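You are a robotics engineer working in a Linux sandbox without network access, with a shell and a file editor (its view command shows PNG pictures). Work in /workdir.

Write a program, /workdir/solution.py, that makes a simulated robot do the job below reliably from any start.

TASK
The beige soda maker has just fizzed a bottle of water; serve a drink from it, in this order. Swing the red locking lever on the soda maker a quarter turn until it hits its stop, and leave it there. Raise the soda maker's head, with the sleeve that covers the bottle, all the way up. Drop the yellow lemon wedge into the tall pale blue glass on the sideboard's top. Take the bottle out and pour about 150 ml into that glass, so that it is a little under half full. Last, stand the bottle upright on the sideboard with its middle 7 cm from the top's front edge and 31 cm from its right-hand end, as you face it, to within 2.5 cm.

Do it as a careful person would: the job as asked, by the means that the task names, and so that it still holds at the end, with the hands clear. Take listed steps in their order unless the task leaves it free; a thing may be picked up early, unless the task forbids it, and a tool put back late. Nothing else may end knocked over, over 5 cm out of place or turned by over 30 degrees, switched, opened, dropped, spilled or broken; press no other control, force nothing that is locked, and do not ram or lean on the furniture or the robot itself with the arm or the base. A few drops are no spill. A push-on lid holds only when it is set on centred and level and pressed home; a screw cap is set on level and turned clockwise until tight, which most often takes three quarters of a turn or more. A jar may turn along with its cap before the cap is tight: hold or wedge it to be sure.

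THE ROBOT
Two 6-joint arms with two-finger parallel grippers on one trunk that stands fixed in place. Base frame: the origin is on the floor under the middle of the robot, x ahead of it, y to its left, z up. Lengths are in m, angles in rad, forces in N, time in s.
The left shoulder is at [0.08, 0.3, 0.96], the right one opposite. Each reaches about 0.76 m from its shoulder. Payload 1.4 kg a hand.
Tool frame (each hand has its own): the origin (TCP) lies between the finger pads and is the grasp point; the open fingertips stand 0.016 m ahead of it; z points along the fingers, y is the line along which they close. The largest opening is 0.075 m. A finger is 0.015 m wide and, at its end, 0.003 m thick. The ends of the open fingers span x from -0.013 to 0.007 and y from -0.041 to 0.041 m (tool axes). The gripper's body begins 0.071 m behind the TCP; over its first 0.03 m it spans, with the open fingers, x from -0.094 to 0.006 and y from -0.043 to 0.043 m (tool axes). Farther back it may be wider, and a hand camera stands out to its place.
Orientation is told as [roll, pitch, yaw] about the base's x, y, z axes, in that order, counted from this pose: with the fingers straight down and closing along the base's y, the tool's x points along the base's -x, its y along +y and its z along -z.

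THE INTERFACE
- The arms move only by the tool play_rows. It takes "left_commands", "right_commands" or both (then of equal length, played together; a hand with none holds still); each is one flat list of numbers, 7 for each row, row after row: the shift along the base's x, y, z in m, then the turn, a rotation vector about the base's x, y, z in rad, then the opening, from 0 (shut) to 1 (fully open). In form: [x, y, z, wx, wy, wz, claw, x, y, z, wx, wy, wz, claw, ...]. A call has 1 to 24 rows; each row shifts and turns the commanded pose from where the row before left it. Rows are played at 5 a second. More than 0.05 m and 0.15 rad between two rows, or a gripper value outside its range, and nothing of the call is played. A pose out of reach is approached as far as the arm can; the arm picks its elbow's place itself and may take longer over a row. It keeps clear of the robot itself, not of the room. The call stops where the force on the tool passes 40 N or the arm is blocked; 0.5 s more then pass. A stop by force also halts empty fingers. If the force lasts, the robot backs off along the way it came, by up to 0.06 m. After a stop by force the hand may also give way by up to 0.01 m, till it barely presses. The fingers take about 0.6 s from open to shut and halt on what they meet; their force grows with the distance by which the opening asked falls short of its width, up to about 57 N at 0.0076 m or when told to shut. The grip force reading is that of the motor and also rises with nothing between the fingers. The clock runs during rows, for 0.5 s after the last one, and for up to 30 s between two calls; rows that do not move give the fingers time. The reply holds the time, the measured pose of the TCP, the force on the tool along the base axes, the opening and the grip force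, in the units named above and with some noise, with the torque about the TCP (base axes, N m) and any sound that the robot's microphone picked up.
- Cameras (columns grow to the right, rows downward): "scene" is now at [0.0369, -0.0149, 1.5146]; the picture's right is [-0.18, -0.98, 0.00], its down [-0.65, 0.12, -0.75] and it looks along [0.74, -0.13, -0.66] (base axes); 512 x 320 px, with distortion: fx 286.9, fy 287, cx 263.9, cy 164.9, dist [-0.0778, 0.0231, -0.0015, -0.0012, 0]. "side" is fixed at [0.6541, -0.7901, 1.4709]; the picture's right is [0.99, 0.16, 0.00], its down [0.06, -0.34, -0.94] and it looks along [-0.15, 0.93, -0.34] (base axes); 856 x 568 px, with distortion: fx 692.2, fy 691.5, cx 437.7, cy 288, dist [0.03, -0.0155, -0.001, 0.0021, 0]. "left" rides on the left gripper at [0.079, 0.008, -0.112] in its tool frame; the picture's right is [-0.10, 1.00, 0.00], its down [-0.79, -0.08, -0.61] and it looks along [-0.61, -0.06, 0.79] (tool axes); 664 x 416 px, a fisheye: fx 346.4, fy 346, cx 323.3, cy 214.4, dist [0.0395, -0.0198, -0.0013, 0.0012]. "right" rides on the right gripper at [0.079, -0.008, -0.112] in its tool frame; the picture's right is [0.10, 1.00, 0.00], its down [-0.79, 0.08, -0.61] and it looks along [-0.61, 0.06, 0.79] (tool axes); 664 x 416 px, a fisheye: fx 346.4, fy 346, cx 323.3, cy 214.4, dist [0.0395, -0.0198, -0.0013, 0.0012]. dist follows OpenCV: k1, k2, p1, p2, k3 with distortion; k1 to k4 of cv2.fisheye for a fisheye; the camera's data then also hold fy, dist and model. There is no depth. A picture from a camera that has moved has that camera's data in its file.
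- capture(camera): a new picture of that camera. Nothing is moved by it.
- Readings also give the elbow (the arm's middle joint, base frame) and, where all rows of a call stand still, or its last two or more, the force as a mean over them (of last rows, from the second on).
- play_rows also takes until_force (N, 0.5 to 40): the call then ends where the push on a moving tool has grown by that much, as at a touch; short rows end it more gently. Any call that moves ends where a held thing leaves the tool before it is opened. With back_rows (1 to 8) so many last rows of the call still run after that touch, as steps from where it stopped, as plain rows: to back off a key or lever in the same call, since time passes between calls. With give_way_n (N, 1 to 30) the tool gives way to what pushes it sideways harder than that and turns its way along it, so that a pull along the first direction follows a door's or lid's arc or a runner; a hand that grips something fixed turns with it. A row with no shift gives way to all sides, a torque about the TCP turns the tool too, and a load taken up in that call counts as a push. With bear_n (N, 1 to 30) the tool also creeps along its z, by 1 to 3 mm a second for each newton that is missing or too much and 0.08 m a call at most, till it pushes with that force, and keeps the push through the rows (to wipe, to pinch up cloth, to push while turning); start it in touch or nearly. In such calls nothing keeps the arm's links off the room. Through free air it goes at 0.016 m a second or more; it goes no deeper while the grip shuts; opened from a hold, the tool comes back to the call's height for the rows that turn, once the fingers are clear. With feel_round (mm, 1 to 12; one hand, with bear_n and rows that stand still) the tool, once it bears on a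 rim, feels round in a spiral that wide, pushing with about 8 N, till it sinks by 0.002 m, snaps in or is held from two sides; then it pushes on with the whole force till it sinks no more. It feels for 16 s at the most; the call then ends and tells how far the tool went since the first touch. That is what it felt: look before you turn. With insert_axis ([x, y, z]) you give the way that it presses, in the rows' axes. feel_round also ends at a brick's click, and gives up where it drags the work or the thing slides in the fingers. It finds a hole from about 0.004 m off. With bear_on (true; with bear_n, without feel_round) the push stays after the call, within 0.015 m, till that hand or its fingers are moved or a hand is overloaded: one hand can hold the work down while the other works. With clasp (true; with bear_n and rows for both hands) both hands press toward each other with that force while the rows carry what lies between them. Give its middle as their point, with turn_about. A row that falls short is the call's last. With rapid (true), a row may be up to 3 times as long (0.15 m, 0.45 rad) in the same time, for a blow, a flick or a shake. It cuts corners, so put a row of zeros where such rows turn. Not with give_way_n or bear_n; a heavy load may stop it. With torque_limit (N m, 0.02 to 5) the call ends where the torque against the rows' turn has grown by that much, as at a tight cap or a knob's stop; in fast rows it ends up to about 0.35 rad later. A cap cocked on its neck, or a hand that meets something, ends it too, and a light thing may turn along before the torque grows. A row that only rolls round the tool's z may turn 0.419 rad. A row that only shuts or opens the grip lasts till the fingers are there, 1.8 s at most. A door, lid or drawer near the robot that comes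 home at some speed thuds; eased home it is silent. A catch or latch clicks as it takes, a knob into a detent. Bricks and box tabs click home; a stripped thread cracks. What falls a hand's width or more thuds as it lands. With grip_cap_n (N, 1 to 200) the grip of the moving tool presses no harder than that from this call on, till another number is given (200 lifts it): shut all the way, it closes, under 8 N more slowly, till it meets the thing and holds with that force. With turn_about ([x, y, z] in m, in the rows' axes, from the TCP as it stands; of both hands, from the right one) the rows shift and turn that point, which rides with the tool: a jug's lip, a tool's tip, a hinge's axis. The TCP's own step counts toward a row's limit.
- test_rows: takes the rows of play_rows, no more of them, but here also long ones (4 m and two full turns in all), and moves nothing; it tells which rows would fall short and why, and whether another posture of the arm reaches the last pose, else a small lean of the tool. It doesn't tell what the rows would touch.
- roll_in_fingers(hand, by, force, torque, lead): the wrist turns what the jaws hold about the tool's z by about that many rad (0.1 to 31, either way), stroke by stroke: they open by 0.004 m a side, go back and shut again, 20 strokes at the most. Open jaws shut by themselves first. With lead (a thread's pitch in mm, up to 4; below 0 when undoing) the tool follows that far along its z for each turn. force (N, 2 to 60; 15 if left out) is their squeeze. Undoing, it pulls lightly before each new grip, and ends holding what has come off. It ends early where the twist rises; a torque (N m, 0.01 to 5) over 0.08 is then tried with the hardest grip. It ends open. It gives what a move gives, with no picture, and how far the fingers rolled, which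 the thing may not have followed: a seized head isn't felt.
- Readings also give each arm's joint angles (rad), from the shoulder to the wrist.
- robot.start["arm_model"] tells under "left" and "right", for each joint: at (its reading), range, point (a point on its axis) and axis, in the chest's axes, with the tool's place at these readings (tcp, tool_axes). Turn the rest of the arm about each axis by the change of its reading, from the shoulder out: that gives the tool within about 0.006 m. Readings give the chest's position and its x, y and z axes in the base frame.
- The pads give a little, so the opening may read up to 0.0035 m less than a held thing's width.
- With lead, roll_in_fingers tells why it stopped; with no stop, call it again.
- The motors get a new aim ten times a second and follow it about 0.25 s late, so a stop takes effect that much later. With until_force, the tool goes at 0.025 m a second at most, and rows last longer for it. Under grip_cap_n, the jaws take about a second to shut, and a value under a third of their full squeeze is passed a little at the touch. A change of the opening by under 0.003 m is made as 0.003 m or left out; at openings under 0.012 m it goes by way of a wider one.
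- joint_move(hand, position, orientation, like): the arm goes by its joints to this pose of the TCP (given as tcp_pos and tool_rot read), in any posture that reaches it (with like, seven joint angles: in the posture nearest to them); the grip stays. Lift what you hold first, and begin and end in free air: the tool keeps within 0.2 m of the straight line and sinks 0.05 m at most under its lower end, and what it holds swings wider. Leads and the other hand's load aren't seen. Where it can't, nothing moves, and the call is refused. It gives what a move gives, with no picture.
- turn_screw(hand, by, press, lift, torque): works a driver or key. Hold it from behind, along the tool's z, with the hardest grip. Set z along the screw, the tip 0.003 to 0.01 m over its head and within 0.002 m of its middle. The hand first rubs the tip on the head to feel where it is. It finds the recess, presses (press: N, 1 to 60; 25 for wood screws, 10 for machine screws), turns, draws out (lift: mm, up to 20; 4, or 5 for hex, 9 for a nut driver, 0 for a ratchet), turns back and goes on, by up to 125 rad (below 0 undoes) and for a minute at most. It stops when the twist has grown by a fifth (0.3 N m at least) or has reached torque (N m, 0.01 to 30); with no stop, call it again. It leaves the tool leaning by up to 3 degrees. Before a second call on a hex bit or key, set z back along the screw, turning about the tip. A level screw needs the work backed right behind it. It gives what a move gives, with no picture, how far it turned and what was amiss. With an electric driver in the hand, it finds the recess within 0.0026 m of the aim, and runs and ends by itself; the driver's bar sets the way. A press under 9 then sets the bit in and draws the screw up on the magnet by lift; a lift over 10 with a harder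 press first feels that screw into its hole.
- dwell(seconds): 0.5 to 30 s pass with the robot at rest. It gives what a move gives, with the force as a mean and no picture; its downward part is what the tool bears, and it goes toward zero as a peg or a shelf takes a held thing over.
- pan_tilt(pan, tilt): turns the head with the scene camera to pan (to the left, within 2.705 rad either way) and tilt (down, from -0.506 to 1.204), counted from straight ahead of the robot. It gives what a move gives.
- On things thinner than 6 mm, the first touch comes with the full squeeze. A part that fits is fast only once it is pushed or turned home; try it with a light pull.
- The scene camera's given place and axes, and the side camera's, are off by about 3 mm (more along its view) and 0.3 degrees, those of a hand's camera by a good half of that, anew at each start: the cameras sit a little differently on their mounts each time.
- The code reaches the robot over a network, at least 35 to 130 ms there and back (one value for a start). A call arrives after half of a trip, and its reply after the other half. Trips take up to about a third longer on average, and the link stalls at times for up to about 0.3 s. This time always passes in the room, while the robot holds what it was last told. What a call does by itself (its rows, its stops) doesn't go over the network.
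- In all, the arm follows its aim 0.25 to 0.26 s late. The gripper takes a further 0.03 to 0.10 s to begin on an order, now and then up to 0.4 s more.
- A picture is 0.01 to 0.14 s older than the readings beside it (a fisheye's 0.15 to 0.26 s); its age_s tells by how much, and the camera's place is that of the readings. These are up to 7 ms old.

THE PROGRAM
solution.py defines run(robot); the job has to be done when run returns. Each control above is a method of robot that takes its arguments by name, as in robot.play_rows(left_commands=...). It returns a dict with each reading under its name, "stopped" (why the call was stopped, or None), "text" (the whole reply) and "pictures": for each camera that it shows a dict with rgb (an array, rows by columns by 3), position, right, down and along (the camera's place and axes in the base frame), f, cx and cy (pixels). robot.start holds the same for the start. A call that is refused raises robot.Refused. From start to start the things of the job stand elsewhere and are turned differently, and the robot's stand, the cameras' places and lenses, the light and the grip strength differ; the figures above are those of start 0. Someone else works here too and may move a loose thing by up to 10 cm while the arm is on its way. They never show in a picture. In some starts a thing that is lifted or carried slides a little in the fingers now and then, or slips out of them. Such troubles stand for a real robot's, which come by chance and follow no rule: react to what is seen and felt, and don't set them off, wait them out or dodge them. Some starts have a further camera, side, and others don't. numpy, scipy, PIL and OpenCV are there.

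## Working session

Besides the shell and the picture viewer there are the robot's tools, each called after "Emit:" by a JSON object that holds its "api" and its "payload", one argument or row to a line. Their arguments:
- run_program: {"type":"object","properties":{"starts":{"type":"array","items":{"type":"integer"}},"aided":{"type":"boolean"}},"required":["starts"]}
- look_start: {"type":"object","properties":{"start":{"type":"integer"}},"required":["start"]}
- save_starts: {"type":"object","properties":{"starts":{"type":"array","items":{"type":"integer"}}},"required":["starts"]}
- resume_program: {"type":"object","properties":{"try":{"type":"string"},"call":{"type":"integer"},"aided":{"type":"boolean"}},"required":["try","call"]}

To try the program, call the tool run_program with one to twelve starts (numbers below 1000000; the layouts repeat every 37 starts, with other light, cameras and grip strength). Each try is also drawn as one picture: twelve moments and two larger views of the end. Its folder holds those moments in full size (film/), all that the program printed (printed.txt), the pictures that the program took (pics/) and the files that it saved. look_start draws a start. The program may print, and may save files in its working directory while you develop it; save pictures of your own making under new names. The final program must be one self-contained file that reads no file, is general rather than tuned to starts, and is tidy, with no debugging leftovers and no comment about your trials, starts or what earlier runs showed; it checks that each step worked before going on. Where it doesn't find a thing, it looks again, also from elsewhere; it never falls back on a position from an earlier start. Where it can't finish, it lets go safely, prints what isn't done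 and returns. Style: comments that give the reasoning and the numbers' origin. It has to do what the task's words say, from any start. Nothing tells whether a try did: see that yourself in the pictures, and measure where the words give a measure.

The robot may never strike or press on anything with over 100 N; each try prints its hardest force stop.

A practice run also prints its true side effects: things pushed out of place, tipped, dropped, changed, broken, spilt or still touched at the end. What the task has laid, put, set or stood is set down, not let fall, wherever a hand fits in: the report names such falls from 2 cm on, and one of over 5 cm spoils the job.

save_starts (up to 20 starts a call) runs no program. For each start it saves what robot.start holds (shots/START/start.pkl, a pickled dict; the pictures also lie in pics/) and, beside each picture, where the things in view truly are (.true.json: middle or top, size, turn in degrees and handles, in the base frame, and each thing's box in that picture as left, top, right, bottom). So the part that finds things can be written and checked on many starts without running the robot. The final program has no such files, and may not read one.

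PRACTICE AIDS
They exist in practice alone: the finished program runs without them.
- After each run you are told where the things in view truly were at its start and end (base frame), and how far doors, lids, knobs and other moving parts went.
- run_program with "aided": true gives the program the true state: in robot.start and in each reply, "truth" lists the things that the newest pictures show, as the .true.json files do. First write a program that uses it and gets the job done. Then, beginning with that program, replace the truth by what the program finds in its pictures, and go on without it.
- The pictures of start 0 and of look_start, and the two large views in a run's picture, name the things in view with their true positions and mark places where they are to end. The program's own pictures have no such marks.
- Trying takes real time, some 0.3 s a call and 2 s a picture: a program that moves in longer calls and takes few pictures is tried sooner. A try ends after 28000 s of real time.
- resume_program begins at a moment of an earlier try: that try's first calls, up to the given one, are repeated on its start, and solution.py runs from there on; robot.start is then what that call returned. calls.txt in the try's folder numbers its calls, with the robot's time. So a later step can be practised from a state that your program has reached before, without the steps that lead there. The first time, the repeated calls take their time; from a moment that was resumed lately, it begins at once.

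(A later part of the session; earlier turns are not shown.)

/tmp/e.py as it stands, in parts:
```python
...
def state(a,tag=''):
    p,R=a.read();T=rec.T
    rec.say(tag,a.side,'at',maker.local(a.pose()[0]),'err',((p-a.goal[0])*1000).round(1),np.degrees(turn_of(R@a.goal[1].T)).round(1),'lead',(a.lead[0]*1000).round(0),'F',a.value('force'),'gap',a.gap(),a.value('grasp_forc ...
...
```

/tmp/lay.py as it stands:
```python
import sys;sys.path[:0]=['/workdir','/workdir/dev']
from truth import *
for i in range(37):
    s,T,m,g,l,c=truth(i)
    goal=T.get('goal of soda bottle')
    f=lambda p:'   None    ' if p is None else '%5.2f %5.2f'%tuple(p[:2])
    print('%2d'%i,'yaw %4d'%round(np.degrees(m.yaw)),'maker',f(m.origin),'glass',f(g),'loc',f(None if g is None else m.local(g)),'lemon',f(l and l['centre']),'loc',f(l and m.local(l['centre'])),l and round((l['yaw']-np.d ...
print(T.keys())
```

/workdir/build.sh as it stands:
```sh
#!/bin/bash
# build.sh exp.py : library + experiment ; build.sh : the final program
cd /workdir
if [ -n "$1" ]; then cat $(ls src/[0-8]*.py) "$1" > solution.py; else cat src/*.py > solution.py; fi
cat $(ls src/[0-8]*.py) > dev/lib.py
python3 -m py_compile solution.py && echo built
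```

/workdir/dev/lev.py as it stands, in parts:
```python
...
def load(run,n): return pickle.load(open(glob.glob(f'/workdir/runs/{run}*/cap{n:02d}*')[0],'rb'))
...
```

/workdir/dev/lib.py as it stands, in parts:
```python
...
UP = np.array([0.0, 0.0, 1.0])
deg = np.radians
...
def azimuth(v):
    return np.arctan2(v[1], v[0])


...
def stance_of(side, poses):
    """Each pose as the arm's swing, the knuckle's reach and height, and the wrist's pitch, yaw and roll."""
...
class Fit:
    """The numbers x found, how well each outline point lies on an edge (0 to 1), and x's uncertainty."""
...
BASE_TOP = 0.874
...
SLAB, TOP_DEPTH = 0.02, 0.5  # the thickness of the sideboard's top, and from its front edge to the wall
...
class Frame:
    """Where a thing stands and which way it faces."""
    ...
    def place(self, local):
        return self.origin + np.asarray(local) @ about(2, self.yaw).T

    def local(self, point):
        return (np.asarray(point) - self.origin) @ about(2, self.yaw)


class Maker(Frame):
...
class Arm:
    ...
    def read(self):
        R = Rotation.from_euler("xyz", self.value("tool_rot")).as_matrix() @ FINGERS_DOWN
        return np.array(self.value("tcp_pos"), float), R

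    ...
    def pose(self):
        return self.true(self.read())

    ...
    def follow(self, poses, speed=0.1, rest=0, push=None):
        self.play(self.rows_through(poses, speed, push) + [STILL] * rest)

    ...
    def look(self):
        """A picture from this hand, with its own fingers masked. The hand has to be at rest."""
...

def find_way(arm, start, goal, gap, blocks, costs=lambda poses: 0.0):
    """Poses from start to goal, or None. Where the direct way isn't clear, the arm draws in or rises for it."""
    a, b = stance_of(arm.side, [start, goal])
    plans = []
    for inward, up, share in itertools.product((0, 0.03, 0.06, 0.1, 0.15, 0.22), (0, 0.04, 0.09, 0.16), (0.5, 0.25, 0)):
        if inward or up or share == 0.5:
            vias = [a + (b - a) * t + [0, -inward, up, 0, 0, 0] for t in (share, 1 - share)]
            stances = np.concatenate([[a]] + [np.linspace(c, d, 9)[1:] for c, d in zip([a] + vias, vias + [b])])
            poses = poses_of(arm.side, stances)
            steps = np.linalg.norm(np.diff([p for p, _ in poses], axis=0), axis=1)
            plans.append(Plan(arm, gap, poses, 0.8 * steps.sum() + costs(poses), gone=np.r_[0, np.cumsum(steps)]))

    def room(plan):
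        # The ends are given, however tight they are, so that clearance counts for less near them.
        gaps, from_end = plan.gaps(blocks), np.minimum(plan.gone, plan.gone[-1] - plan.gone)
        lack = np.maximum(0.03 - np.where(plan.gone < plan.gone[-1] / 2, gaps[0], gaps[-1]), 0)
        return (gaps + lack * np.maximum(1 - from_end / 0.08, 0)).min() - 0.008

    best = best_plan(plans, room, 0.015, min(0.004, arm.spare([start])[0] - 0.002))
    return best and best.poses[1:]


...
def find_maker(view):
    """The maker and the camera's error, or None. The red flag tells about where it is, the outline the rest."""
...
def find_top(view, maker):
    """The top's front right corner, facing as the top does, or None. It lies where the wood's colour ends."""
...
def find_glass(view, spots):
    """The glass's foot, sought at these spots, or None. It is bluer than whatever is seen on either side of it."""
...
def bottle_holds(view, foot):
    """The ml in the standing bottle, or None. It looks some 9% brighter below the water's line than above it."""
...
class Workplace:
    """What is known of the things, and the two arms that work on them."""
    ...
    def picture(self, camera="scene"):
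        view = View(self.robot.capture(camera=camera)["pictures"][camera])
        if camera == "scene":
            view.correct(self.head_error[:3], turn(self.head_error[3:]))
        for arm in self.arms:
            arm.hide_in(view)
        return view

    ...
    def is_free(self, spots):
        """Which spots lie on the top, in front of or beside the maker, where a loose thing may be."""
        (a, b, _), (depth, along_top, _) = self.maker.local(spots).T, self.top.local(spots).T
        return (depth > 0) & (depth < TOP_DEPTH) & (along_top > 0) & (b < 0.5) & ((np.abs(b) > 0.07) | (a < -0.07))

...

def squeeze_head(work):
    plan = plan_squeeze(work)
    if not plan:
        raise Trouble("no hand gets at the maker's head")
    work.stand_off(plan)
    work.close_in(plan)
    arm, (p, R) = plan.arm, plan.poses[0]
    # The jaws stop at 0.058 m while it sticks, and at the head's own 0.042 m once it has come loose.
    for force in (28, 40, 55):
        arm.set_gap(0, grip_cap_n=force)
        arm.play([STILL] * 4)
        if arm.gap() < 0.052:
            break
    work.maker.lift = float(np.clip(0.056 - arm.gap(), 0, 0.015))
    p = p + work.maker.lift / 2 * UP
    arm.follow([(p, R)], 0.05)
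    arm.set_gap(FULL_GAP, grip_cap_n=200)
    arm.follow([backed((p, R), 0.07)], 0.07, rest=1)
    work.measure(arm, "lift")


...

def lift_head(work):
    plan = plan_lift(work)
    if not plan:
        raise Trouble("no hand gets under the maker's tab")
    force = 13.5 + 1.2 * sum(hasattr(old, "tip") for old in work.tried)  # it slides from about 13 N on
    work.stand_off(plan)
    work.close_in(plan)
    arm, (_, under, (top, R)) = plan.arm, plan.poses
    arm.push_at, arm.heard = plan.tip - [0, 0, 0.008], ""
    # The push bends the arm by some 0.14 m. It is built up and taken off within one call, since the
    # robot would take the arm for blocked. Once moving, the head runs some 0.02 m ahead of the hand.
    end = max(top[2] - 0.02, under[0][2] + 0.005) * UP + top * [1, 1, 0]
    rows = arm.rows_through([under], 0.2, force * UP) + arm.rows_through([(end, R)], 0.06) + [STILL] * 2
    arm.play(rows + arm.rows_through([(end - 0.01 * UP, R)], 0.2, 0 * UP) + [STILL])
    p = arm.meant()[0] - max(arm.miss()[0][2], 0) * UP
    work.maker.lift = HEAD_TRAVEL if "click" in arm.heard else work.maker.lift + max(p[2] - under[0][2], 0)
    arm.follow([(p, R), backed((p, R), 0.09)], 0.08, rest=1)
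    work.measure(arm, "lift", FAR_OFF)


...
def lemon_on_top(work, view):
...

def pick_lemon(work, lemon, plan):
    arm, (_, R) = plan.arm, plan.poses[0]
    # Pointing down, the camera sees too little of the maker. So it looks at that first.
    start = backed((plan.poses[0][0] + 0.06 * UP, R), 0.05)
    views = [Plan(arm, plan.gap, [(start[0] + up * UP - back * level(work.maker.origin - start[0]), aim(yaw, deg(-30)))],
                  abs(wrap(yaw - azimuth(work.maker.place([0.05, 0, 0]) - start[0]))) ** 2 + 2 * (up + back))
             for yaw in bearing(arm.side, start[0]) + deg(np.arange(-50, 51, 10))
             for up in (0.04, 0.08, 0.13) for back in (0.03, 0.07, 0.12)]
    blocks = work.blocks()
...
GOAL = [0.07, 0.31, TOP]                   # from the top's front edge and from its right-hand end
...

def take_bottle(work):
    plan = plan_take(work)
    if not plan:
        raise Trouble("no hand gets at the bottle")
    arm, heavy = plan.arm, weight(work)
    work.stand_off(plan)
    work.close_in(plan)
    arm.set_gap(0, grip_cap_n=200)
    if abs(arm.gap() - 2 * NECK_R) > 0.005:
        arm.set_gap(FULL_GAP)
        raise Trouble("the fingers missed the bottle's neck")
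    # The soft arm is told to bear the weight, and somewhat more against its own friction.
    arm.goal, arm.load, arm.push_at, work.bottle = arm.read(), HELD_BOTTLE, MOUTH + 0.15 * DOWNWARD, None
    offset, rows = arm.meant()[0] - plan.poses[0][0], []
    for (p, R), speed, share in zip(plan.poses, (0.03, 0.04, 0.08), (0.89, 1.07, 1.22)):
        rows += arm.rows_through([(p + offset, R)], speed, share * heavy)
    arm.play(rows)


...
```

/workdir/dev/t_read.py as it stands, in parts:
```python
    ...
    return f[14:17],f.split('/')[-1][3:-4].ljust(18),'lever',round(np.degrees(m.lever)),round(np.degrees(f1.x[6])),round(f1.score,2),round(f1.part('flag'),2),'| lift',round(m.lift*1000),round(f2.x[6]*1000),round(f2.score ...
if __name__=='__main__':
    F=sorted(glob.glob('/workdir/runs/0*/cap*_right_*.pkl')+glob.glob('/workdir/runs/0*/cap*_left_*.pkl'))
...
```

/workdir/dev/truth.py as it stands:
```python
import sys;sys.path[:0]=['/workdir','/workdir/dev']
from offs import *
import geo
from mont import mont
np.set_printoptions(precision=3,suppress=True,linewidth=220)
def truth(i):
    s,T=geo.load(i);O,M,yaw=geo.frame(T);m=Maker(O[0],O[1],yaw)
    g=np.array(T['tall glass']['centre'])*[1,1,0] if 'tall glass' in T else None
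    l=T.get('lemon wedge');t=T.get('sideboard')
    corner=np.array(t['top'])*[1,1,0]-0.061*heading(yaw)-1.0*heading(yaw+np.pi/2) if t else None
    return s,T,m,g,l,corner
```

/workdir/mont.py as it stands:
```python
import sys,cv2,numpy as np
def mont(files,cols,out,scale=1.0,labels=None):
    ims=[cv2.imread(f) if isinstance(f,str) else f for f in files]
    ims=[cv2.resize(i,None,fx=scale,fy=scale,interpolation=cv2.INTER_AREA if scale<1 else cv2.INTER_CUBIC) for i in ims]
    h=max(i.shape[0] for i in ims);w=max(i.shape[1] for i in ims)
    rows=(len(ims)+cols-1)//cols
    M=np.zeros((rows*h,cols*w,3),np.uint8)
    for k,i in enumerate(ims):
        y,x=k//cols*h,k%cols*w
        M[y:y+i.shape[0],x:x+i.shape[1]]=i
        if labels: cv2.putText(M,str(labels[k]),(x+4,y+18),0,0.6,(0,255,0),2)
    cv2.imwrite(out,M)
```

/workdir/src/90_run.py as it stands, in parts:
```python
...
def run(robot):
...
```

View /workdir/start0/pics/000_scene.png

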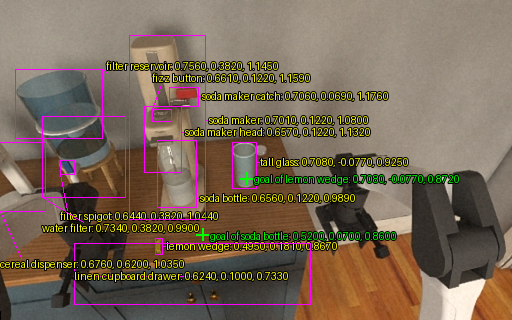

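```bash
cd /workdir; cat geo.py | head -40; python3 /tmp/lay.py; cat runs/034_start23/raw.txt | cut -c1-600 | tail -8; ls runs/034_start23 runs/032_start23
```

```text
import numpy as np,cv2,pickle,json,glob
def proj(cam,P):
    P=np.atleast_2d(np.asarray(P,float))
    d=P-np.asarray(cam['position'])
    x=d@np.asarray(cam['right']);y=d@np.asarray(cam['down']);z=d@np.asarray(cam['along'])
    k=cam['dist']
    if cam['model']=='fisheye':
        r=np.hypot(x,y)+1e-12;th=np.arctan2(r,z);t2=th*th
        td=th*(1+t2*(k[0]+t2*(k[1]+t2*(k[2]+t2*k[3]))))
        u,v=x/r*td,y/r*td
    else:
        a,b=x/z,y/z;r2=a*a+b*b
        s=1+r2*(k[0]+r2*(k[1]+r2*k[4]))
        u=a*s+2*k[2]*a*b+k[3]*(r2+2*a*a);v=b*s+k[2]*(r2+2*b*b)+2*k[3]*a*b
    return np.stack([cam['f']*u+cam['cx'],cam['fy']*v+cam['cy']],-1)
def ray(cam,uv):
    uv=np.atleast_2d(np.asarray(uv,float))
    u=(uv[:,0]-cam['cx'])/cam['f'];v=(uv[:,1]-cam['cy'])/cam['fy'];k=cam['dist']
    if cam['model']=='fisheye':
        td=np.hypot(u,v)+1e-12;th=td.copy()
        for _ in range(12):
            t2=th*th;th=td/(1+t2*(k[0]+t2*(k[1]+t2*(k[2]+t2*k[3]))))
        d=np.stack([u/td*np.sin(th),v/td*np.sin(th),np.cos(th)],-1)
    else:
        a,b=u.copy(),v.copy()
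        for _ in range(20):
            r2=a*a+b*b;s=1+r2*(k[0]+r2*(k[1]+r2*k[4]))
            a,b=(u-2*k[2]*a*b-k[3]*(r2+2*a*a))/s,(v-k[2]*(r2+2*b*b)-2*k[3]*a*b)/s
        d=np.stack([a,b,np.ones_like(a)],-1)
    D=d@np.array([cam['right'],cam['down'],cam['along']])
    return D/np.linalg.norm(D,axis=1,keepdims=True)
def load(i):
    s=pickle.load(open(f'/workdir/shots/{i}/start.pkl','rb'));T={}
    for f in glob.glob(f'/workdir/shots/{i}/pics/*.true.json'):
        for t in json.load(open(f))['things']: T[t['name']]=t
    return s,T
def frame(T):
    # maker frame: origin under the bottle on the floor, a = toward the back, b = to the left
    B=np.array(T['soda bottle']['centre']);C=np.array(T['soda maker catch']['pivot'])
    d=C[:2]-B[:2];ang=np.arctan2(d[1],d[0])-np.arctan2(-0.058,0.05)
 0 yaw    0 maker  0.66  0.12 glass  0.71 -0.08 loc  0.05 -0.20 lemon  0.49  0.18 loc -0.16  0.06 3 corner -0.21 -0.36 True [np.float64(0.62), np.float64(0.73)] [np.float64(0.75), np.float64(0.69)]
 1 yaw  -45 maker  0.64  0.03 glass  0.45  0.06 loc -0.15 -0.11 lemon  0.65  0.27 loc -0.17  0.18 66 corner -0.28 -0.31 True [np.float64(0.64), np.float64(0.66)] [np.float64(0.46), np.float64(0.53)]
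 2 yaw    0 maker  0.66  0.14 glass  0.54 -0.05 loc -0.11 -0.19 lemon  0.53  0.37 loc -0.13  0.23 22 corner    None     True [np.float64(0.62), np.float64(0.74)] [np.float64(0.6), np.float64(0.54)]
 3 yaw    0 maker  0.66  0.14 glass  0.53 -0.10 loc -0.12 -0.23 lemon  0.51  0.40 loc -0.15  0.27 25 corner    None     True [np.float64(0.62), np.float64(0.74)] [np.float64(0.61), np.float64(0.51)]
 4 yaw    0 maker  0.66  0.02 glass  0.59 -0.11 loc -0.06 -0.13 lemon  0.48  0.17 loc -0.18  0.14 -9 corner -0.21 -0.26 True [np.float64(0.66), np.float64(0.68)] [np.float64(0.67), np.float64(0.57)]
 5 yaw    0 maker  0.66  0.06 glass  0.55 -0.10 loc -0.11 -0.16 lemon  0.53  0.09 loc -0.13  0.03 88 corner    None     True [np.float64(0.64), np.float64(0.7)] [np.float64(0.63), np.float64(0.52)]
 6 yaw    0 maker  0.66  0.08 glass  0.68 -0.10 loc  0.02 -0.18 lemon  0.47  0.25 loc -0.19  0.17 60 corner -0.21 -0.22 True [np.float64(0.63), np.float64(0.71)] [np.float64(0.74), np.float64(0.65)]
 7 yaw  -45 maker  0.64 -0.01 glass  0.51 -0.18 loc  0.04 -0.22 lemon  0.61  0.17 loc -0.14  0.11 45 corner -0.21 -0.39 True [np.float64(0.65), np.float64(0.65)] [np.float64(0.66), np.float64(0.46)]
 8 yaw  -45 maker  0.67 -0.01 glass  0.62 -0.16 loc  0.07 -0.14 lemon  0.70  0.15 loc -0.09  0.13 0 corner -0.33 -0.31 True [np.float64(0.68), np.float64(0.68)] [np.float64(0.73), np.float64(0.58)]
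 9 yaw    0 maker  0.66  0.14 glass  0.62 -0.04 loc -0.04 -0.18 lemon  0.49  0.38 loc -0.17  0.24 -84 corner -0.21 -0.38 True [np.float64(0.62), np.float64(0.74)] [np.float64(0.66), np.float64(0.62)]
10 yaw  -45 maker  0.72 -0.20 glass  0.41 -0.27 loc -0.17 -0.27 lemon  0.72  0.07 loc -0.20  0.19 -9 corner -0.30 -0.31 True [np.float64(0.83), np.float64(0.67)] [np.float64(0.67), np.float64(0.35)]
11 yaw    0 maker  0.69  0.12 glass  0.65 -0.14 loc -0.04 -0.26 lemon  0.48  0.21 loc -0.21  0.09 -44 corner -0.24 -0.31 True [np.float64(0.66), np.float64(0.76)] [np.float64(0.73), np.float64(0.61)]
12 yaw  -45 maker  0.69 -0.03 glass  0.59 -0.18 loc  0.04 -0.18 lemon  0.68  0.20 loc -0.17  0.15 -29 corner -0.21 -0.36 True [np.float64(0.71), np.float64(0.69)] [np.float64(0.72), np.float64(0.55)]
13 yaw    0 maker  0.71  0.17 glass  0.54 -0.04 loc -0.17 -0.21 lemon  0.53  0.34 loc -0.17  0.17 72 corner -0.21 -0.41 True [np.float64(0.66), np.float64(0.8)] [np.float64(0.58), np.float64(0.54)]
14 yaw    0 maker  0.71 -0.07 glass  0.67 -0.20 loc -0.04 -0.13 lemon  0.58 -0.02 loc -0.13  0.04 3 corner -0.21 -0.23 True [np.float64(0.74), np.float64(0.69)] [np.float64(0.78), np.float64(0.62)]
15 yaw    0 maker  0.66  0.09 glass  0.66 -0.12 loc  0.01 -0.21 lemon  0.54  0.19 loc -0.12  0.10 22 corner    None     True [np.float64(0.63), np.float64(0.71)] [np.float64(0.73), np.float64(0.63)]
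16 yaw    0 maker  0.66  0.03 glass  0.63 -0.17 loc -0.02 -0.20 lemon  0.53  0.22 loc -0.12  0.19 -48 corner    None     True [np.float64(0.65), np.float64(0.68)] [np.float64(0.74), np.float64(0.59)]
17 yaw    0 maker  0.66 -0.02 glass  0.67 -0.22 loc  0.02 -0.20 lemon  0.52  0.16 loc -0.13  0.18 -25 corner -0.21 -0.27 True [np.float64(0.68), np.float64(0.66)] [np.float64(0.8), np.float64(0.62)]
18 yaw    0 maker  0.66  0.15 glass  0.50 -0.12 loc -0.16 -0.27 lemon  0.51  0.15 loc -0.15  0.00 4 corner    None     True [np.float64(0.61), np.float64(0.75)] [np.float64(0.61), np.float64(0.48)]
19 yaw    0 maker  0.66  0.12 glass  0.58 -0.09 loc -0.08 -0.21 lemon  0.56  0.23 loc -0.09  0.12 89 corner    None     True [np.float64(0.62), np.float64(0.73)] [np.float64(0.65), np.float64(0.56)]
20 yaw  -45 maker  0.59 -0.49 glass  0.46 -0.58 loc -0.03 -0.15 lemon  0.62 -0.34 loc -0.08  0.13 0 corner -0.31 -0.31 True [np.float64(0.95), np.float64(0.56)] [np.float64(0.97), np.float64(0.49)]
21 yaw  -45 maker  0.67 -0.00 glass  0.44  0.01 loc -0.18 -0.15 lemon  0.70  0.15 loc -0.09  0.13 0 corner -0.33 -0.31 True [np.float64(0.68), np.float64(0.68)] [np.float64(0.47), np.float64(0.49)]
22 yaw    0 maker  0.66  0.01 glass  0.51 -0.09 loc -0.15 -0.10 lemon  0.56  0.26 loc -0.10  0.25 8 corner -0.21 -0.25 True [np.float64(0.66), np.float64(0.67)] [np.float64(0.6), np.float64(0.5)]
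23 yaw    0 maker  0.66  0.03 glass  0.62 -0.18 loc -0.03 -0.21 lemon  0.57  0.12 loc -0.09  0.09 19 corner -0.21 -0.27 True [np.float64(0.66), np.float64(0.68)] [np.float64(0.74), np.float64(0.57)]
24 yaw  -45 maker  0.63  0.04 glass  0.49  0.00 loc -0.07 -0.12 lemon  0.55  0.20 loc -0.17  0.06 -63 corner -0.27 -0.31 True [np.float64(0.63), np.float64(0.66)] [np.float64(0.52), np.float64(0.53)]
25 yaw  -45 maker  0.66 -0.14 glass  0.36 -0.23 loc -0.15 -0.28 lemon  0.64  0.12 loc -0.20  0.17 65 corner -0.31 -0.31 True [np.float64(0.74), np.float64(0.62)] [np.float64(0.61), np.float64(0.31)]
26 yaw    0 maker  0.66  0.15 glass  0.72 -0.08 loc  0.07 -0.23 lemon  0.54  0.34 loc -0.12  0.20 81 corner    None     True [np.float64(0.62), np.float64(0.74)] [np.float64(0.76), np.float64(0.7)]
27 yaw    0 maker  0.71  0.17 glass  0.55 -0.04 loc -0.15 -0.21 lemon  0.52  0.20 loc -0.19  0.03 89 corner -0.26 -0.31 True [np.float64(0.66), np.float64(0.8)] [np.float64(0.6), np.float64(0.56)]
28 yaw    0 maker  0.66  0.10 glass  0.63 -0.10 loc -0.03 -0.20 lemon  0.56  0.14 loc -0.09  0.04 -86 corner    None     True [np.float64(0.63), np.float64(0.72)] [np.float64(0.7), np.float64(0.6)]
29 yaw    0 maker  0.66  0.09 glass  0.58 -0.12 loc -0.08 -0.20 lemon  0.51  0.32 loc -0.14  0.24 -36 corner    None     True [np.float64(0.63), np.float64(0.71)] [np.float64(0.66), np.float64(0.55)]
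30 yaw    0 maker  0.66 -0.01 glass  0.51 -0.19 loc -0.15 -0.18 lemon  0.50  0.20 loc -0.15  0.21 60 corner -0.21 -0.23 True [np.float64(0.67), np.float64(0.66)] [np.float64(0.67), np.float64(0.46)]
31 yaw    0 maker  0.66  0.11 glass  0.48 -0.08 loc -0.18 -0.19 lemon  0.50  0.15 loc -0.16  0.04 14 corner -0.21 -0.40 True [np.float64(0.63), np.float64(0.72)] [np.float64(0.57), np.float64(0.47)]
32 yaw    0 maker  0.66  0.06 glass  0.58 -0.27 loc -0.08 -0.33 lemon  0.51  0.13 loc -0.14  0.07 27 corner -0.21 -0.40 True [np.float64(0.64), np.float64(0.7)] [np.float64(0.77), np.float64(0.52)]
33 yaw  -45 maker  0.67 -0.01 glass  0.46 -0.10 loc -0.09 -0.21 lemon  0.71  0.15 loc -0.09  0.13 0 corner -0.33 -0.31 True [np.float64(0.69), np.float64(0.68)] [np.float64(0.57), np.float64(0.45)]
34 yaw  -45 maker  0.66  0.00 glass  0.44 -0.05 loc -0.12 -0.19 lemon  0.69  0.16 loc -0.09  0.13 0 corner -0.31 -0.31 True [np.float64(0.67), np.float64(0.67)] [np.float64(0.52), np.float64(0.46)]
35 yaw  -45 maker  0.68 -0.01 glass  0.43 -0.05 loc -0.14 -0.20 lemon  0.58  0.18 loc -0.20  0.07 -38 corner -0.24 -0.31 True [np.float64(0.69), np.float64(0.68)] [np.float64(0.51), np.float64(0.45)]
36 yaw    0 maker  0.66  0.17 glass  0.49 -0.05 loc -0.16 -0.22 lemon  0.54  0.37 loc -0.11  0.20 -59 corner -0.21 -0.36 True [np.float64(0.61), np.float64(0.76)] [np.float64(0.55), np.float64(0.5)]
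dict_keys(['soda maker catch', 'soda maker head', 'lemon wedge', 'tall glass', 'soda bottle', 'sideboard', 'linen cupboard drawer', 'filter spigot', 'water filter', 'fizz button', 'soda maker', 'dispenser knob'])
61 play_rows {'right_commands': 6} time_s: 289.1 | left_tcp_pos: [0.3418, 0.3023, 1.0592] | left_tool_rot: [0.051, -1.178, -0.042] | left_force: [-0.7, 0.1, 0.7] | left_ft_torque: [-0.04, -0.07, -0.02] | left_finger_gap: 0.0746 | left_grasp_force: 0.0 | left_joint angles: [0.003, -0.808, 0.0, 2.423, 0.349, 1.587, -0.014] | left_elbow: [-0.111, 0.3009, 1.1431] | right_tcp_pos: [0.5, 0.0634, 1.1] | right_tool_rot: [2.962, -1.368, -2.25] | right_force: [0.4, 0.6, 0.3] | right_ft_torque: [-0.06, 0.19, -0.02] | right_finger_gap: 0.0347 | right_grasp_force: 56.7 | right_joint angles: [0.679, 0.316, 
62 capture {'camera': 'right'} taken
63 play_rows {'right_commands': 3} time_s: 291.1 | left_tcp_pos: [0.3418, 0.3022, 1.0591] | left_tool_rot: [0.051, -1.178, -0.042] | left_force: [0.6, -1.1, -0.1] | left_mean force: [0.22, -0.28, 0.09] | left_ft_torque: [-0.01, -0.03, 0.03] | left_finger_gap: 0.0746 | left_grasp_force: 0.1 | left_joint angles: [0.003, -0.808, 0.0, 2.423, 0.349, 1.587, -0.014] | left_elbow: [-0.111, 0.3009, 1.1431] | right_tcp_pos: [0.5004, 0.0637, 1.1012] | right_tool_rot: [2.972, -1.358, -2.26] | right_force: [0.4, -0.5, 2.3] | right_mean force: [0.3, -0.04, 2.45] | right_ft_torque: [-0.01, 0.09, -0.01] | rig
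64 capture {'camera': 'right'} taken
65 play_rows {'right_commands': 7} time_s: 293.3 | left_tcp_pos: [0.3418, 0.3022, 1.0591] | left_tool_rot: [0.051, -1.176, -0.042] | left_force: [0.5, 0.1, -0.1] | left_ft_torque: [0.0, -0.03, 0.01] | left_finger_gap: 0.0746 | left_grasp_force: 0.1 | left_joint angles: [0.003, -0.808, 0.0, 2.423, 0.349, 1.587, -0.016] | left_elbow: [-0.111, 0.3009, 1.1431] | right_tcp_pos: [0.4225, -0.003, 1.1329] | right_tool_rot: [2.963, -1.352, -2.241] | right_force: [2.3, 2.7, 0.4] | right_ft_torque: [0.08, -0.02, -0.03] | right_finger_gap: 0.0747 | right_grasp_force: 0.1 | right_joint angles: [0.661, -0.1
66 capture {'camera': 'right'} taken
67 capture {'camera': 'scene'} taken
68 capture {'camera': 'side'} taken
runs/032_start23:
calls.txt
cap01_scene_.pkl
cap02_right_a74.pkl
cap03_right_a79.pkl
cap04_right_a82.pkl
cap05_right_b82.pkl
cap06_right_a84.pkl
cap07_right_b84.pkl
cap08_right_a86.pkl
cap09_right_b86.pkl
cap10_side_b86.pkl
cap11_scene_b86.pkl
cap12_right_a88.pkl
cap13_right_b88.pkl
cap14_right_a90.pkl
cap15_right_b90.pkl
cap16_side_b90.pkl
cap17_scene_b90.pkl
cap18_right_back.pkl
cap19_side_back.pkl
cap20_scene_back.pkl
film
film.png
log.txt
pics
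printed.txt
raw.txt
solution.py
states.pkl

runs/034_start23:
calls.txt
cap01_scene_.pkl
cap02_right_shut.pkl
cap03_right_r72.pkl
cap04_right_r79.pkl
cap05_right_r83.pkl
cap06_right_r86.pkl
cap07_right_r88.pkl
cap08_right_r89.5.pkl
cap09_right_r90.5.pkl
cap10_right_h0.pkl
cap11_right_h1.pkl
cap12_side_h1.pkl
cap13_right_h2.pkl
cap14_right_b78.pkl
cap15_right_b78.pkl
cap16_side_b78.pkl
cap17_scene_b78.pkl
cap18_right_over.pkl
cap19_scene_over.pkl
cap20_side_over.pkl
cap21_right_low.pkl
cap22_right_down.pkl
cap23_right_open.pkl
cap24_right_off.pkl
cap25_scene_off.pkl
cap26_side_off.pkl
film
film.png
log.txt
pics
printed.txt
raw.txt
solution.py
states.pkl
```

```bash
cd /workdir; cat > dev/t_survey.py <<'E'
from truth import *
import time
class Fake2:
    def __init__(s,st): s.start=st
    def capture(s,camera): return {'pictures':{camera:s.start['pictures'][camera]}}
for i in (range(40) if len(sys.argv)<2 else eval(sys.argv[1])):
    s,T,m,g,l,c=truth(i)
    w=Workplace(Fake2(s),) ;t0=time.process_time()
    r=find_maker(w.picture())
    if not r: print(i,'no maker');continue
    w.maker,w.head_error=r;w.bottle=w.maker.place(BASE_TOP*UP);t1=time.process_time()
    v=w.picture()
    w.top=find_top(v,w.maker);t2=time.process_time()
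    fill=bottle_holds(v,w.bottle)
    steps = np.arange(0.03, 1.0, 0.008)
    spots = w.top.place([[a, b, 0] for a in steps[steps < TOP_DEPTH] for b in steps])
    a, b, _ = w.maker.local(spots).T
    spots = spots[w.is_free(spots) & ((b < 0) | (a < -0.09))]
    w.glass=find_glass(v,spots);t3=time.process_time()
    le=lemon_on_top(w,v) if w.glass is not None else None
    mm=lambda a:np.round(a[:2]*1000).astype(int)
    print(i,'maker',mm(w.maker.origin-m.origin),round(np.degrees(w.maker.yaw-m.yaw),1),'top',c is not None and mm(w.top.local(c)*-1),round(np.degrees(w.top.yaw-m.yaw),1),'goal',mm(w.top.place(GOAL)-T['goal of soda bottle']['centre']) if 'goal of soda bottle' in T else None,'fill',fill and round(fill),'glass',None if w.glass is None or g is None else mm(w.glass-g),'lemon',le and l and (mm(le.origin-l['centre']),round((np.degrees(le.yaw)-l['yaw']+90)%180-90)),'t %.1f %.1f %.1f'%(t1-t0,t2-t1,t3-t2),flush=True)
E
./build.sh; cd dev; python3 t_survey.py
```

```text
built
0 maker [5 1] -0.0 top [3 1] -0.3 goal None fill 401 glass [7 0] lemon (array([2, 0]), -3) t 0.5 0.1 0.0
1 maker [4 1] -0.6 top [ 2 -5] -0.2 goal None fill 392 glass [3 0] lemon (array([4, 0]), 7) t 0.5 0.1 0.0
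2 maker [7 0] 0.3 top False -0.1 goal None fill 397 glass [ 7 -1] lemon None t 0.4 0.1 0.0
3 maker [4 0] 0.2 top False 0.1 goal None fill 399 glass [ 5 -3] lemon None t 0.5 0.1 0.0
4 maker [2 4] 0.4 top [2 2] 0.2 goal None fill 401 glass [4 3] lemon (array([-2,  3]), -3) t 0.5 0.1 0.0
5 maker [6 1] 0.2 top False -0.3 goal None fill 409 glass [10  0] lemon (array([ 6, -1]), 4) t 0.3 0.1 0.0
6 maker [2 2] 0.3 top [1 0] -0.0 goal None fill 401 glass [3 1] lemon (array([ -5, -11]), 8) t 0.4 0.1 0.0
7 maker [ 7 -2] -0.2 top [2 1] -0.9 goal None fill 394 glass [ 4 -2] lemon (array([ 5, -1]), 0) t 0.4 0.1 0.0
8 maker [1 1] -0.9 top [-2 -4] -0.4 goal None fill 394 glass [1 1] lemon (array([0, 4]), -3) t 0.5 0.1 0.1
9 maker [6 8] 0.6 top [10  7] 0.5 goal None fill 397 glass [8 7] lemon None t 0.5 0.1 0.0
10 maker [6 4] -0.3 top [2 2] -0.0 goal None fill 397 glass [4 3] lemon (array([4, 8]), 2) t 0.5 0.1 0.0
11 maker [ 7 -1] 0.5 top [ 6 -4] 0.1 goal None fill 397 glass [ 8 -4] lemon (array([ 0, -4]), -4) t 0.5 0.1 0.0
12 maker [6 0] -0.1 top [ 1 -2] -0.6 goal None fill 389 glass [ 6 -1] lemon (array([5, 2]), 2) t 0.5 0.1 0.0
13 maker [-1  4] 0.4 top [-1  5] -0.1 goal None fill 399 glass [-1  3] lemon None t 0.3 0.1 0.0
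14 maker [ 9 -5] 0.3 top [ 5 -4] -0.2 goal None fill 394 glass [ 8 -6] lemon (array([ 9, -4]), 5) t 0.3 0.1 0.0
15 maker [1 6] 0.1 top False -0.0 goal None fill 406 glass [4 6] lemon (array([0, 5]), 2) t 0.3 0.1 0.0
16 maker [2 0] 0.4 top False -0.1 goal None fill 401 glass [ 4 -1] lemon (array([ 1, -2]), 0) t 0.5 0.1 0.0
17 maker [ 7 -2] 0.3 top [ 8 -1] 0.2 goal None fill 404 glass [ 8 -3] lemon (array([ 5, -1]), 5) t 0.4 0.1 0.0
18 maker [0 6] -0.0 top False -0.0 goal None fill 401 glass [1 4] lemon (array([-4,  6]), -4) t 0.4 0.1 0.0
19 maker [-1  2] 0.1 top False 0.3 goal None fill 401 glass [3 0] lemon (array([-3, -1]), -5) t 0.3 0.1 0.0
20 maker [ 1 -1] 0.4 top [-1 -1] -0.1 goal None fill None glass None lemon None t 0.3 0.1 0.0
21 maker [5 1] -1.0 top [ 1 -2] -0.6 goal None fill 389 glass [4 0] lemon (array([0, 4]), 1) t 0.5 0.1 0.0
22 maker [4 7] 0.5 top [6 5] 0.5 goal None fill 399 glass [3 7] lemon (array([5, 5]), 4) t 0.3 0.1 0.0
23 maker [ 6 -2] -0.3 top [ 7 -3] 0.2 goal None fill 401 glass [ 8 -3] lemon (array([ 4, -1]), 1) t 0.3 0.1 0.0
24 maker [ 7 -2] -0.4 top [ 9 -1] -0.4 goal None fill 394 glass [ 5 -5] lemon (array([ 6, -3]), 0) t 0.5 0.1 0.0
25 maker [1 0] -0.3 top [-1 -4] -0.4 goal None fill 401 glass [ 1 -1] lemon (array([-1,  0]), 4) t 0.5 0.1 0.0
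26 maker [5 4] 0.6 top False 0.2 goal None fill 399 glass [8 3] lemon None t 0.3 0.1 0.0
27 maker [4 7] -0.4 top [4 4] 0.0 goal None fill 401 glass [5 5] lemon (array([1, 5]), 3) t 0.3 0.1 0.0
28 maker [5 3] 0.3 top False -0.2 goal None fill 404 glass [6 2] lemon (array([5, 1]), 6) t 0.4 0.1 0.0
29 maker [8 2] 0.0 top False -0.3 goal None fill 394 glass [ 8 -1] lemon None t 0.3 0.1 0.0
30 maker [3 2] 0.3 top [2 5] -0.2 goal None fill 401 glass [3 2] lemon (array([0, 2]), 4) t 0.3 0.1 0.0
31 maker [8 2] 0.3 top [5 4] -0.3 goal None fill 401 glass [9 0] lemon (array([3, 0]), -2) t 0.4 0.1 0.1
32 maker [ 2 -3] -0.2 top [-1 -2] -0.4 goal None fill 399 glass None lemon None t 0.3 0.1 0.0
33 maker [11  3] -0.9 top [ 8 -1] 0.5 goal None fill 389 glass [9 2] lemon (array([7, 7]), -3) t 0.5 0.1 0.0
34 maker [-1  3] -0.6 top [-4 -6] -0.2 goal None fill 389 glass [-3  1] lemon (array([-4,  6]), -3) t 0.5 0.1 0.0
35 maker [5 5] -0.8 top [1 1] -0.4 goal None fill 394 glass [5 4] lemon (array([4, 5]), -1) t 0.5 0.1 0.0
36 maker [5 2] -0.2 top [5 2] 0.1 goal None fill 401 glass [6 0] lemon None t 0.3 0.1 0.0
37 maker [8 2] 0.2 top [6 1] -0.2 goal None fill 399 glass [10  1] lemon (array([5, 1]), -3) t 0.4 0.1 0.0
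38 maker [ 3 -1] -0.2 top [ 2 -5] -0.8 goal None fill 389 glass [ 1 -2] lemon (array([ 1, -3]), 11) t 0.5 0.1 0.0
39 maker [2 6] 0.6 top False 0.2 goal None fill 399 glass [3 4] lemon None t 0.3 0.1 0.0
```

```bash
cd /workdir; cat > dev/fake.py <<'E'
# development only: kinematic stand-in, finders fed by the truth
import sys,time,pickle,traceback,json,glob
sys.path[:0]=['/workdir','/workdir/dev']
import numpy as np, geo
import importlib.util
spec=importlib.util.spec_from_file_location('S','/tmp/final.py');S=importlib.util.module_from_spec(spec);spec.loader.exec_module(S)
np.set_printoptions(precision=3,suppress=True,linewidth=220)
LAY=pickle.load(open('/workdir/dev/layouts.pkl','rb'))
class Robot:
    class Refused(Exception): pass
    def __init__(s,i):
        s.start=pickle.load(open(f'/workdir/shots/{i}/start.pkl','rb'));s.t=0;s.calls=0;s.pics=0;s.L=dict(LAY[i%37]);s.track=[];s.step='';s.log=[]
        s.state={k:v for k,v in s.start.items() if k!='pictures'}
    def reply(s):
        s.calls+=1;s.t+=0.12
        for a in s.work.arms:
            p,R=a.goal;k=a.side
            s.state[k+'_tcp_pos']=list(p);s.state[k+'_tool_rot']=list(S.Rotation.from_matrix(R@S.FINGERS_DOWN).as_euler('xyz'))
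            g=a.opening*S.FULL_GAP
            if a.opening==0: g={'squeeze_head':0.042,'pick_lemon':0.013,'take_bottle':0.034}.get(s.inside(('squeeze_head','pick_lemon','take_bottle')),s.state[k+'_finger_gap'] if len(a.load) else 0)
            if a.opening==0 and s.inside(('pick_lemon',)): g=s.work.tried[-1].width
            s.state[k+'_finger_gap']=g
            s.track.append((s.t,k,p,R,g,len(a.load)))
        s.state.update(time_s=s.t,stopped=None,text='heard: click' if s.inside(('lift_head',)) else '')
        return dict(s.state)
    def inside(s,names):
        f=sys._getframe()
        while f:
            if f.f_code.co_name in names: return f.f_code.co_name
            f=f.f_back
    def play_rows(s,left_commands=None,right_commands=None,**kw):
        c=np.array(left_commands or right_commands).reshape(-1,7)
        assert len(c)<=24 and np.linalg.norm(c[:,:3],axis=1).max()<=0.05 and np.linalg.norm(c[:,3:6],axis=1).max()<=0.15
        s.t+=0.2*len(c)+0.5;return s.reply()
    def joint_move(s,**kw): s.t+=1.2;return s.reply()
    def dwell(s,seconds): s.t+=seconds;return s.reply()
    def pan_tilt(s,**kw): s.t+=1;return s.reply()
    def capture(s,camera):
        s.pics+=1;s.t+=0.5
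        return {'pictures':{camera:s.start['pictures'].get(camera,s.start['pictures']['scene'])}}
W=S.Workplace
init=W.__init__
def init2(w,robot): init(w,robot);robot.work=w;global R;R=robot
W.__init__=init2
exec(open('/workdir/dev/fake_patch.py').read())
def timed(name):
    f=getattr(S,name)
    def g(*a,**k):
        t=time.process_time();top=not R.inside_plan;R.inside_plan=True
        try: r=f(*a,**k)
        finally:
            if top: R.inside_plan=False
        if top:
            dt=time.process_time()-t;R.cpu[name]=R.cpu.get(name,0)+dt;R.t+=dt
            if name!='find_way': R.log.append(f"   {name} "+(f"{r.arm.side[0]} c{r.cost:.2f} room {r.room*1000:.0f} spare {r.spare*1000:.0f} "+describe(r) if r else 'NONE'))
            elif r is None: R.log.append('   find_way NONE '+str([np.round(S.stance_of(a[0].side,[x])[0],2) for x in a[1:3]]))
        return r
    setattr(S,name,g)
def describe(r):
    p,Rm=r.poses[0];z=Rm[:,2];st=S.stance_of(r.arm.side,[r.poses[0]])[0]
    return f"az {np.degrees(S.azimuth(z)):.0f} pitch {np.degrees(np.arcsin(z[2])):.0f} wyaw {np.degrees(st[4]):.0f} roll {np.degrees(st[5]):.0f} gap {r.gap:.3f} "+' '.join(f"{k}={np.round(getattr(r,k),3)}" for k in('force','margin','width','hand') if hasattr(r,k))+(f" end {np.degrees(r.angles[-1]):.0f}" if hasattr(r,'angles') else '')
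for n in dir(S):
    if n.startswith('plan_') or n=='find_way': timed(n)
per=W.persist
def persist(w,attempt,times):
    def at(w):
        try: r=attempt(w)
        except S.Trouble as e: R.log.append(f"{attempt.__name__} TROUBLE {e}");R.bad.append(str(e));raise
        R.log.append(f"{attempt.__name__} {r} t={R.t:.0f}");R.seq.append(f"{attempt.__name__[:5]}:{R.t:.0f}");return r
    per(w,at,times)
W.persist=persist
if __name__=='__main__':
    verbose='-v' in sys.argv
    for i in eval(sys.argv[1]):
        r=Robot(i);r.cpu={};r.inside_plan=False;r.bad=[];r.seq=[]
        try: S.run(r)
        except Exception: traceback.print_exc()
        print(i,f"t {r.t:.0f} calls {r.calls} pics {r.pics} cpu {sum(r.cpu.values()):.0f}",' '.join(r.seq),set(r.bad) or '',flush=True)
        if verbose: print('\n'.join(r.log));print({k:round(v,1) for k,v in r.cpu.items()})
        pickle.dump((r.track,r.log),open(f'/tmp/track{i}.pkl','wb'))
E
cat > dev/fake_patch.py <<'E'
S.find_maker=lambda v:(S.Maker(*R.L['maker']),np.zeros(6))
S.find_top=lambda v,m:S.Frame(*R.L['top'])
S.bottle_holds=lambda v,f:400.
S.find_glass=lambda v,s:R.L['glass']
S.find_lemon=lambda v,ok:R.L['lemon'] and S.Frame(*R.L['lemon'])
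S.find_again=lambda v,so,foot,w:foot
W.locate_maker=lambda w:w.picture()
def fix(w,arm,off=None,solids=None): R.t+=1;return arm.look()
W.fix=fix
def measure(w,arm,name,off=None): R.t+=1.5;arm.look();return 0.01
W.measure=measure
S.touch_down=lambda arm,pose:(arm.follow([pose],0.05,rest=1),pose)[1]
lg=S.let_go_of_lemon
def let_go(arm,gap):
    p,Rm=arm.pose()
    R.L['lemon']=None if p[2]>0.95 else (*(p+Rm@S.PINCH)[:2],S.azimuth(Rm@(arm.load[-1,:3]-arm.load[0,:3])))
    lg(arm,gap)
S.let_go_of_lemon=let_go
S.seek=lambda *a,**k:S.Fit(np.zeros(6),np.ones(100))
def water_in(v,g):
    R.w=getattr(R,'w',0)+18
    return R.w if R.w>60 else None
S.water_in=water_in
E
cat > dev/mklay.py <<'E'
from truth import *
out={}
for i in range(37):
    s,T,m,g,l,c=truth(i)
    if c is None:
        class F:
            start=s
            def capture(self,camera): return {'pictures':{camera:s['pictures'][camera]}}
        w=Workplace(F());w.maker,w.head_error=find_maker(w.picture());t=find_top(w.picture(),w.maker);c=m.place(w.maker.local(t.origin))
    out[i]=dict(maker=(*m.origin[:2],m.yaw),top=(*c[:2],m.yaw),glass=g,lemon=(*l['centre'][:2],deg(l['yaw'])))
pickle.dump(out,open('/workdir/dev/layouts.pkl','wb'))
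E
cd dev; python3 mklay.py; cat ../src/*.py > /tmp/final.py; python3 fake.py "[23,0]" -v
```

```text
23 t 175 calls 72 pics 37 cpu 3 swing:25 raise:68 serve:108 pour_:157 put_b:175 
   plan_lever r c0.29 room 9 spare 29 az 23 pitch 12 wyaw 4 roll 46 gap 0.000 force=2.381 end 90
swing_lever True t=25
   plan_squeeze r c0.34 room 7 spare 49 az 50 pitch -0 wyaw 29 roll -90 gap 0.075 margin=0.006
   plan_lift l c0.14 room 6 spare 44 az 0 pitch -0 wyaw 33 roll -90 gap 0.075 
raise_head True t=68
   plan_pick l c0.62 room 14 spare 55 az 11 pitch -55 wyaw 19 roll -29 gap 0.054 width=0.014
   plan_drop l c0.28 room 13 spare 46 az -41 pitch 10 wyaw 0 roll 0 gap 0.040 
serve_lemon True t=108
   plan_take r c0.22 room 15 spare 82 az 29 pitch 8 wyaw 0 roll -0 gap 0.075 
   plan_pour r c0.13 room 28 spare 46 az -13 pitch 8 wyaw -50 roll -10 gap 0.035 hand=-1
pour_drink True t=157
   plan_stand r c0.07 room 27 spare 68 az 39 pitch 8 wyaw 0 roll 0 gap 0.075 
put_bottle_down True t=175
{'plan_lever': 0.8, 'find_way': 1.0, 'plan_squeeze': 0.5, 'plan_lift': 0.0, 'plan_pick': 0.1, 'plan_drop': 0.0, 'plan_take': 0.1, 'plan_pour': 0.0, 'plan_stand': 0.0}
0 t 181 calls 72 pics 37 cpu 3 swing:28 raise:74 serve:115 pour_:164 put_b:181 
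   plan_lever r c0.93 room 7 spare 8 az 19 pitch 25 wyaw -8 roll 86 gap 0.075 force=2.381 end 90
swing_lever True t=28
   plan_squeeze r c0.50 room 7 spare 21 az 50 pitch -0 wyaw 20 roll -90 gap 0.075 margin=0.006
   plan_lift l c0.14 room 6 spare 49 az 0 pitch -0 wyaw 31 roll 90 gap 0.075 
raise_head True t=74
   plan_pick l c0.38 room 39 spare 107 az 5 pitch -55 wyaw 13 roll -19 gap 0.054 width=0.014
   plan_drop l c0.31 room 13 spare 37 az -30 pitch 10 wyaw -0 roll 0 gap 0.040 
serve_lemon True t=115
   plan_take r c0.38 room 15 spare 36 az 35 pitch 8 wyaw 0 roll -0 gap 0.075 
   plan_pour r c0.34 room 27 spare 31 az 14 pitch 8 wyaw -20 roll -3 gap 0.035 hand=-1
pour_drink True t=164
   plan_stand r c0.06 room 29 spare 68 az 39 pitch 8 wyaw 0 roll 0 gap 0.075 
put_bottle_down True t=181
{'plan_lever': 1.0, 'find_way': 1.3, 'plan_squeeze': 0.7, 'plan_lift': 0.0, 'plan_pick': 0.1, 'plan_drop': 0.0, 'plan_take': 0.1, 'plan_pour': 0.0, 'plan_stand': 0.0}
```

```bash
cd /workdir/dev; export OMP_NUM_THREADS=1; (python3 fake.py "range(0,37,2)" -v > /tmp/f0.txt 2>&1 &  python3 fake.py "range(1,37,2)" -v > /tmp/f1.txt 2>&1; wait); grep -hE "^[0-9]+ t|^Not|Error|Trace" /tmp/f0.txt /tmp/f1.txt | sort -n | cut -c1-260
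```

```text
0 t 180 calls 72 pics 37 cpu 3 swing:28 raise:74 serve:115 pour_:164 put_b:180 
Not done: swing the lever; raise the head; drop the lemon wedge into the glass; pour the drink; stand the bottle in its place. Reason: no hand gets at the lever.
1 t 191 calls 83 pics 37 cpu 3 swing:24 raise:69 serve:112 pour_:166 put_b:191 
2 t 204 calls 85 pics 40 cpu 4 swing:27 swing:45 raise:87 serve:128 pour_:184 put_b:204 
3 t 193 calls 77 pics 40 cpu 4 swing:27 swing:45 raise:88 serve:129 pour_:179 put_b:193 
4 t 172 calls 71 pics 37 cpu 3 swing:25 raise:68 serve:107 pour_:156 put_b:172 
5 t 177 calls 72 pics 37 cpu 3 swing:26 raise:69 serve:110 pour_:160 put_b:177 
6 t 195 calls 87 pics 37 cpu 3 swing:25 raise:67 serve:109 pour_:165 put_b:195 
7 t 187 calls 80 pics 37 cpu 3 swing:24 raise:69 serve:112 pour_:168 put_b:187 
8 t 177 calls 72 pics 37 cpu 3 swing:26 raise:66 serve:110 pour_:158 put_b:177 
9 t 206 calls 85 pics 40 cpu 4 swing:27 swing:45 raise:87 serve:131 pour_:186 put_b:206 
10 t 182 calls 75 pics 37 cpu 2 swing:25 raise:69 serve:112 pour_:164 put_b:182 
11 t 5 calls 0 pics 4 cpu 3  {'no hand gets at the lever'}
12 t 173 calls 71 pics 37 cpu 3 swing:25 raise:66 serve:108 pour_:157 put_b:173 
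13 t 200 calls 79 pics 40 cpu 3 swing:26 swing:48 raise:92 serve:134 pour_:184 put_b:200 
14 t 185 calls 83 pics 37 cpu 2 swing:25 raise:65 serve:104 pour_:160 put_b:185 
15 t 175 calls 72 pics 37 cpu 3 swing:25 raise:67 serve:108 pour_:157 put_b:175 
16 t 174 calls 72 pics 37 cpu 3 swing:25 raise:68 serve:108 pour_:157 put_b:174 
17 t 192 calls 84 pics 37 cpu 3 swing:25 raise:70 serve:111 pour_:167 put_b:192 
18 t 192 calls 78 pics 40 cpu 4 swing:27 swing:45 raise:87 serve:126 pour_:176 put_b:192 
19 t 185 calls 78 pics 37 cpu 3 swing:28 raise:71 serve:111 pour_:165 put_b:185 
20 t 194 calls 89 pics 37 cpu 3 swing:26 raise:69 serve:108 pour_:165 put_b:194 
21 t 172 calls 71 pics 37 cpu 3 swing:25 raise:66 serve:107 pour_:157 put_b:172 
22 t 186 calls 81 pics 37 cpu 3 swing:25 raise:69 serve:108 pour_:163 put_b:186 
23 t 175 calls 72 pics 37 cpu 2 swing:25 raise:68 serve:108 pour_:157 put_b:175 
24 t 179 calls 74 pics 37 cpu 3 swing:24 raise:69 serve:112 pour_:164 put_b:179 
25 t 177 calls 74 pics 37 cpu 2 swing:24 raise:64 serve:108 pour_:159 put_b:177 
26 t 201 calls 79 pics 40 cpu 4 swing:28 swing:46 raise:88 serve:134 pour_:184 put_b:201 
27 t 200 calls 80 pics 40 cpu 3 swing:27 swing:48 raise:93 serve:133 pour_:183 put_b:200 
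28 t 174 calls 71 pics 37 cpu 3 swing:27 raise:69 serve:109 pour_:158 put_b:174 
29 t 174 calls 71 pics 37 cpu 3 swing:26 raise:68 serve:108 pour_:158 put_b:174 
30 t 179 calls 73 pics 37 cpu 3 swing:26 raise:70 serve:112 pour_:162 put_b:179 
31 t 176 calls 74 pics 37 cpu 3 swing:26 raise:69 serve:107 pour_:157 put_b:176 
32 t 174 calls 73 pics 37 cpu 3 swing:25 raise:68 serve:107 pour_:158 put_b:174 
33 t 175 calls 72 pics 37 cpu 3 swing:26 raise:66 serve:110 pour_:159 put_b:175 
34 t 176 calls 73 pics 37 cpu 3 swing:24 raise:69 serve:111 pour_:160 put_b:176 
35 t 171 calls 71 pics 37 cpu 3 swing:26 raise:67 serve:106 pour_:156 put_b:171 
36 t 177 calls 73 pics 37 cpu 3 swing:28 raise:72 serve:111 pour_:161 put_b:177 
```

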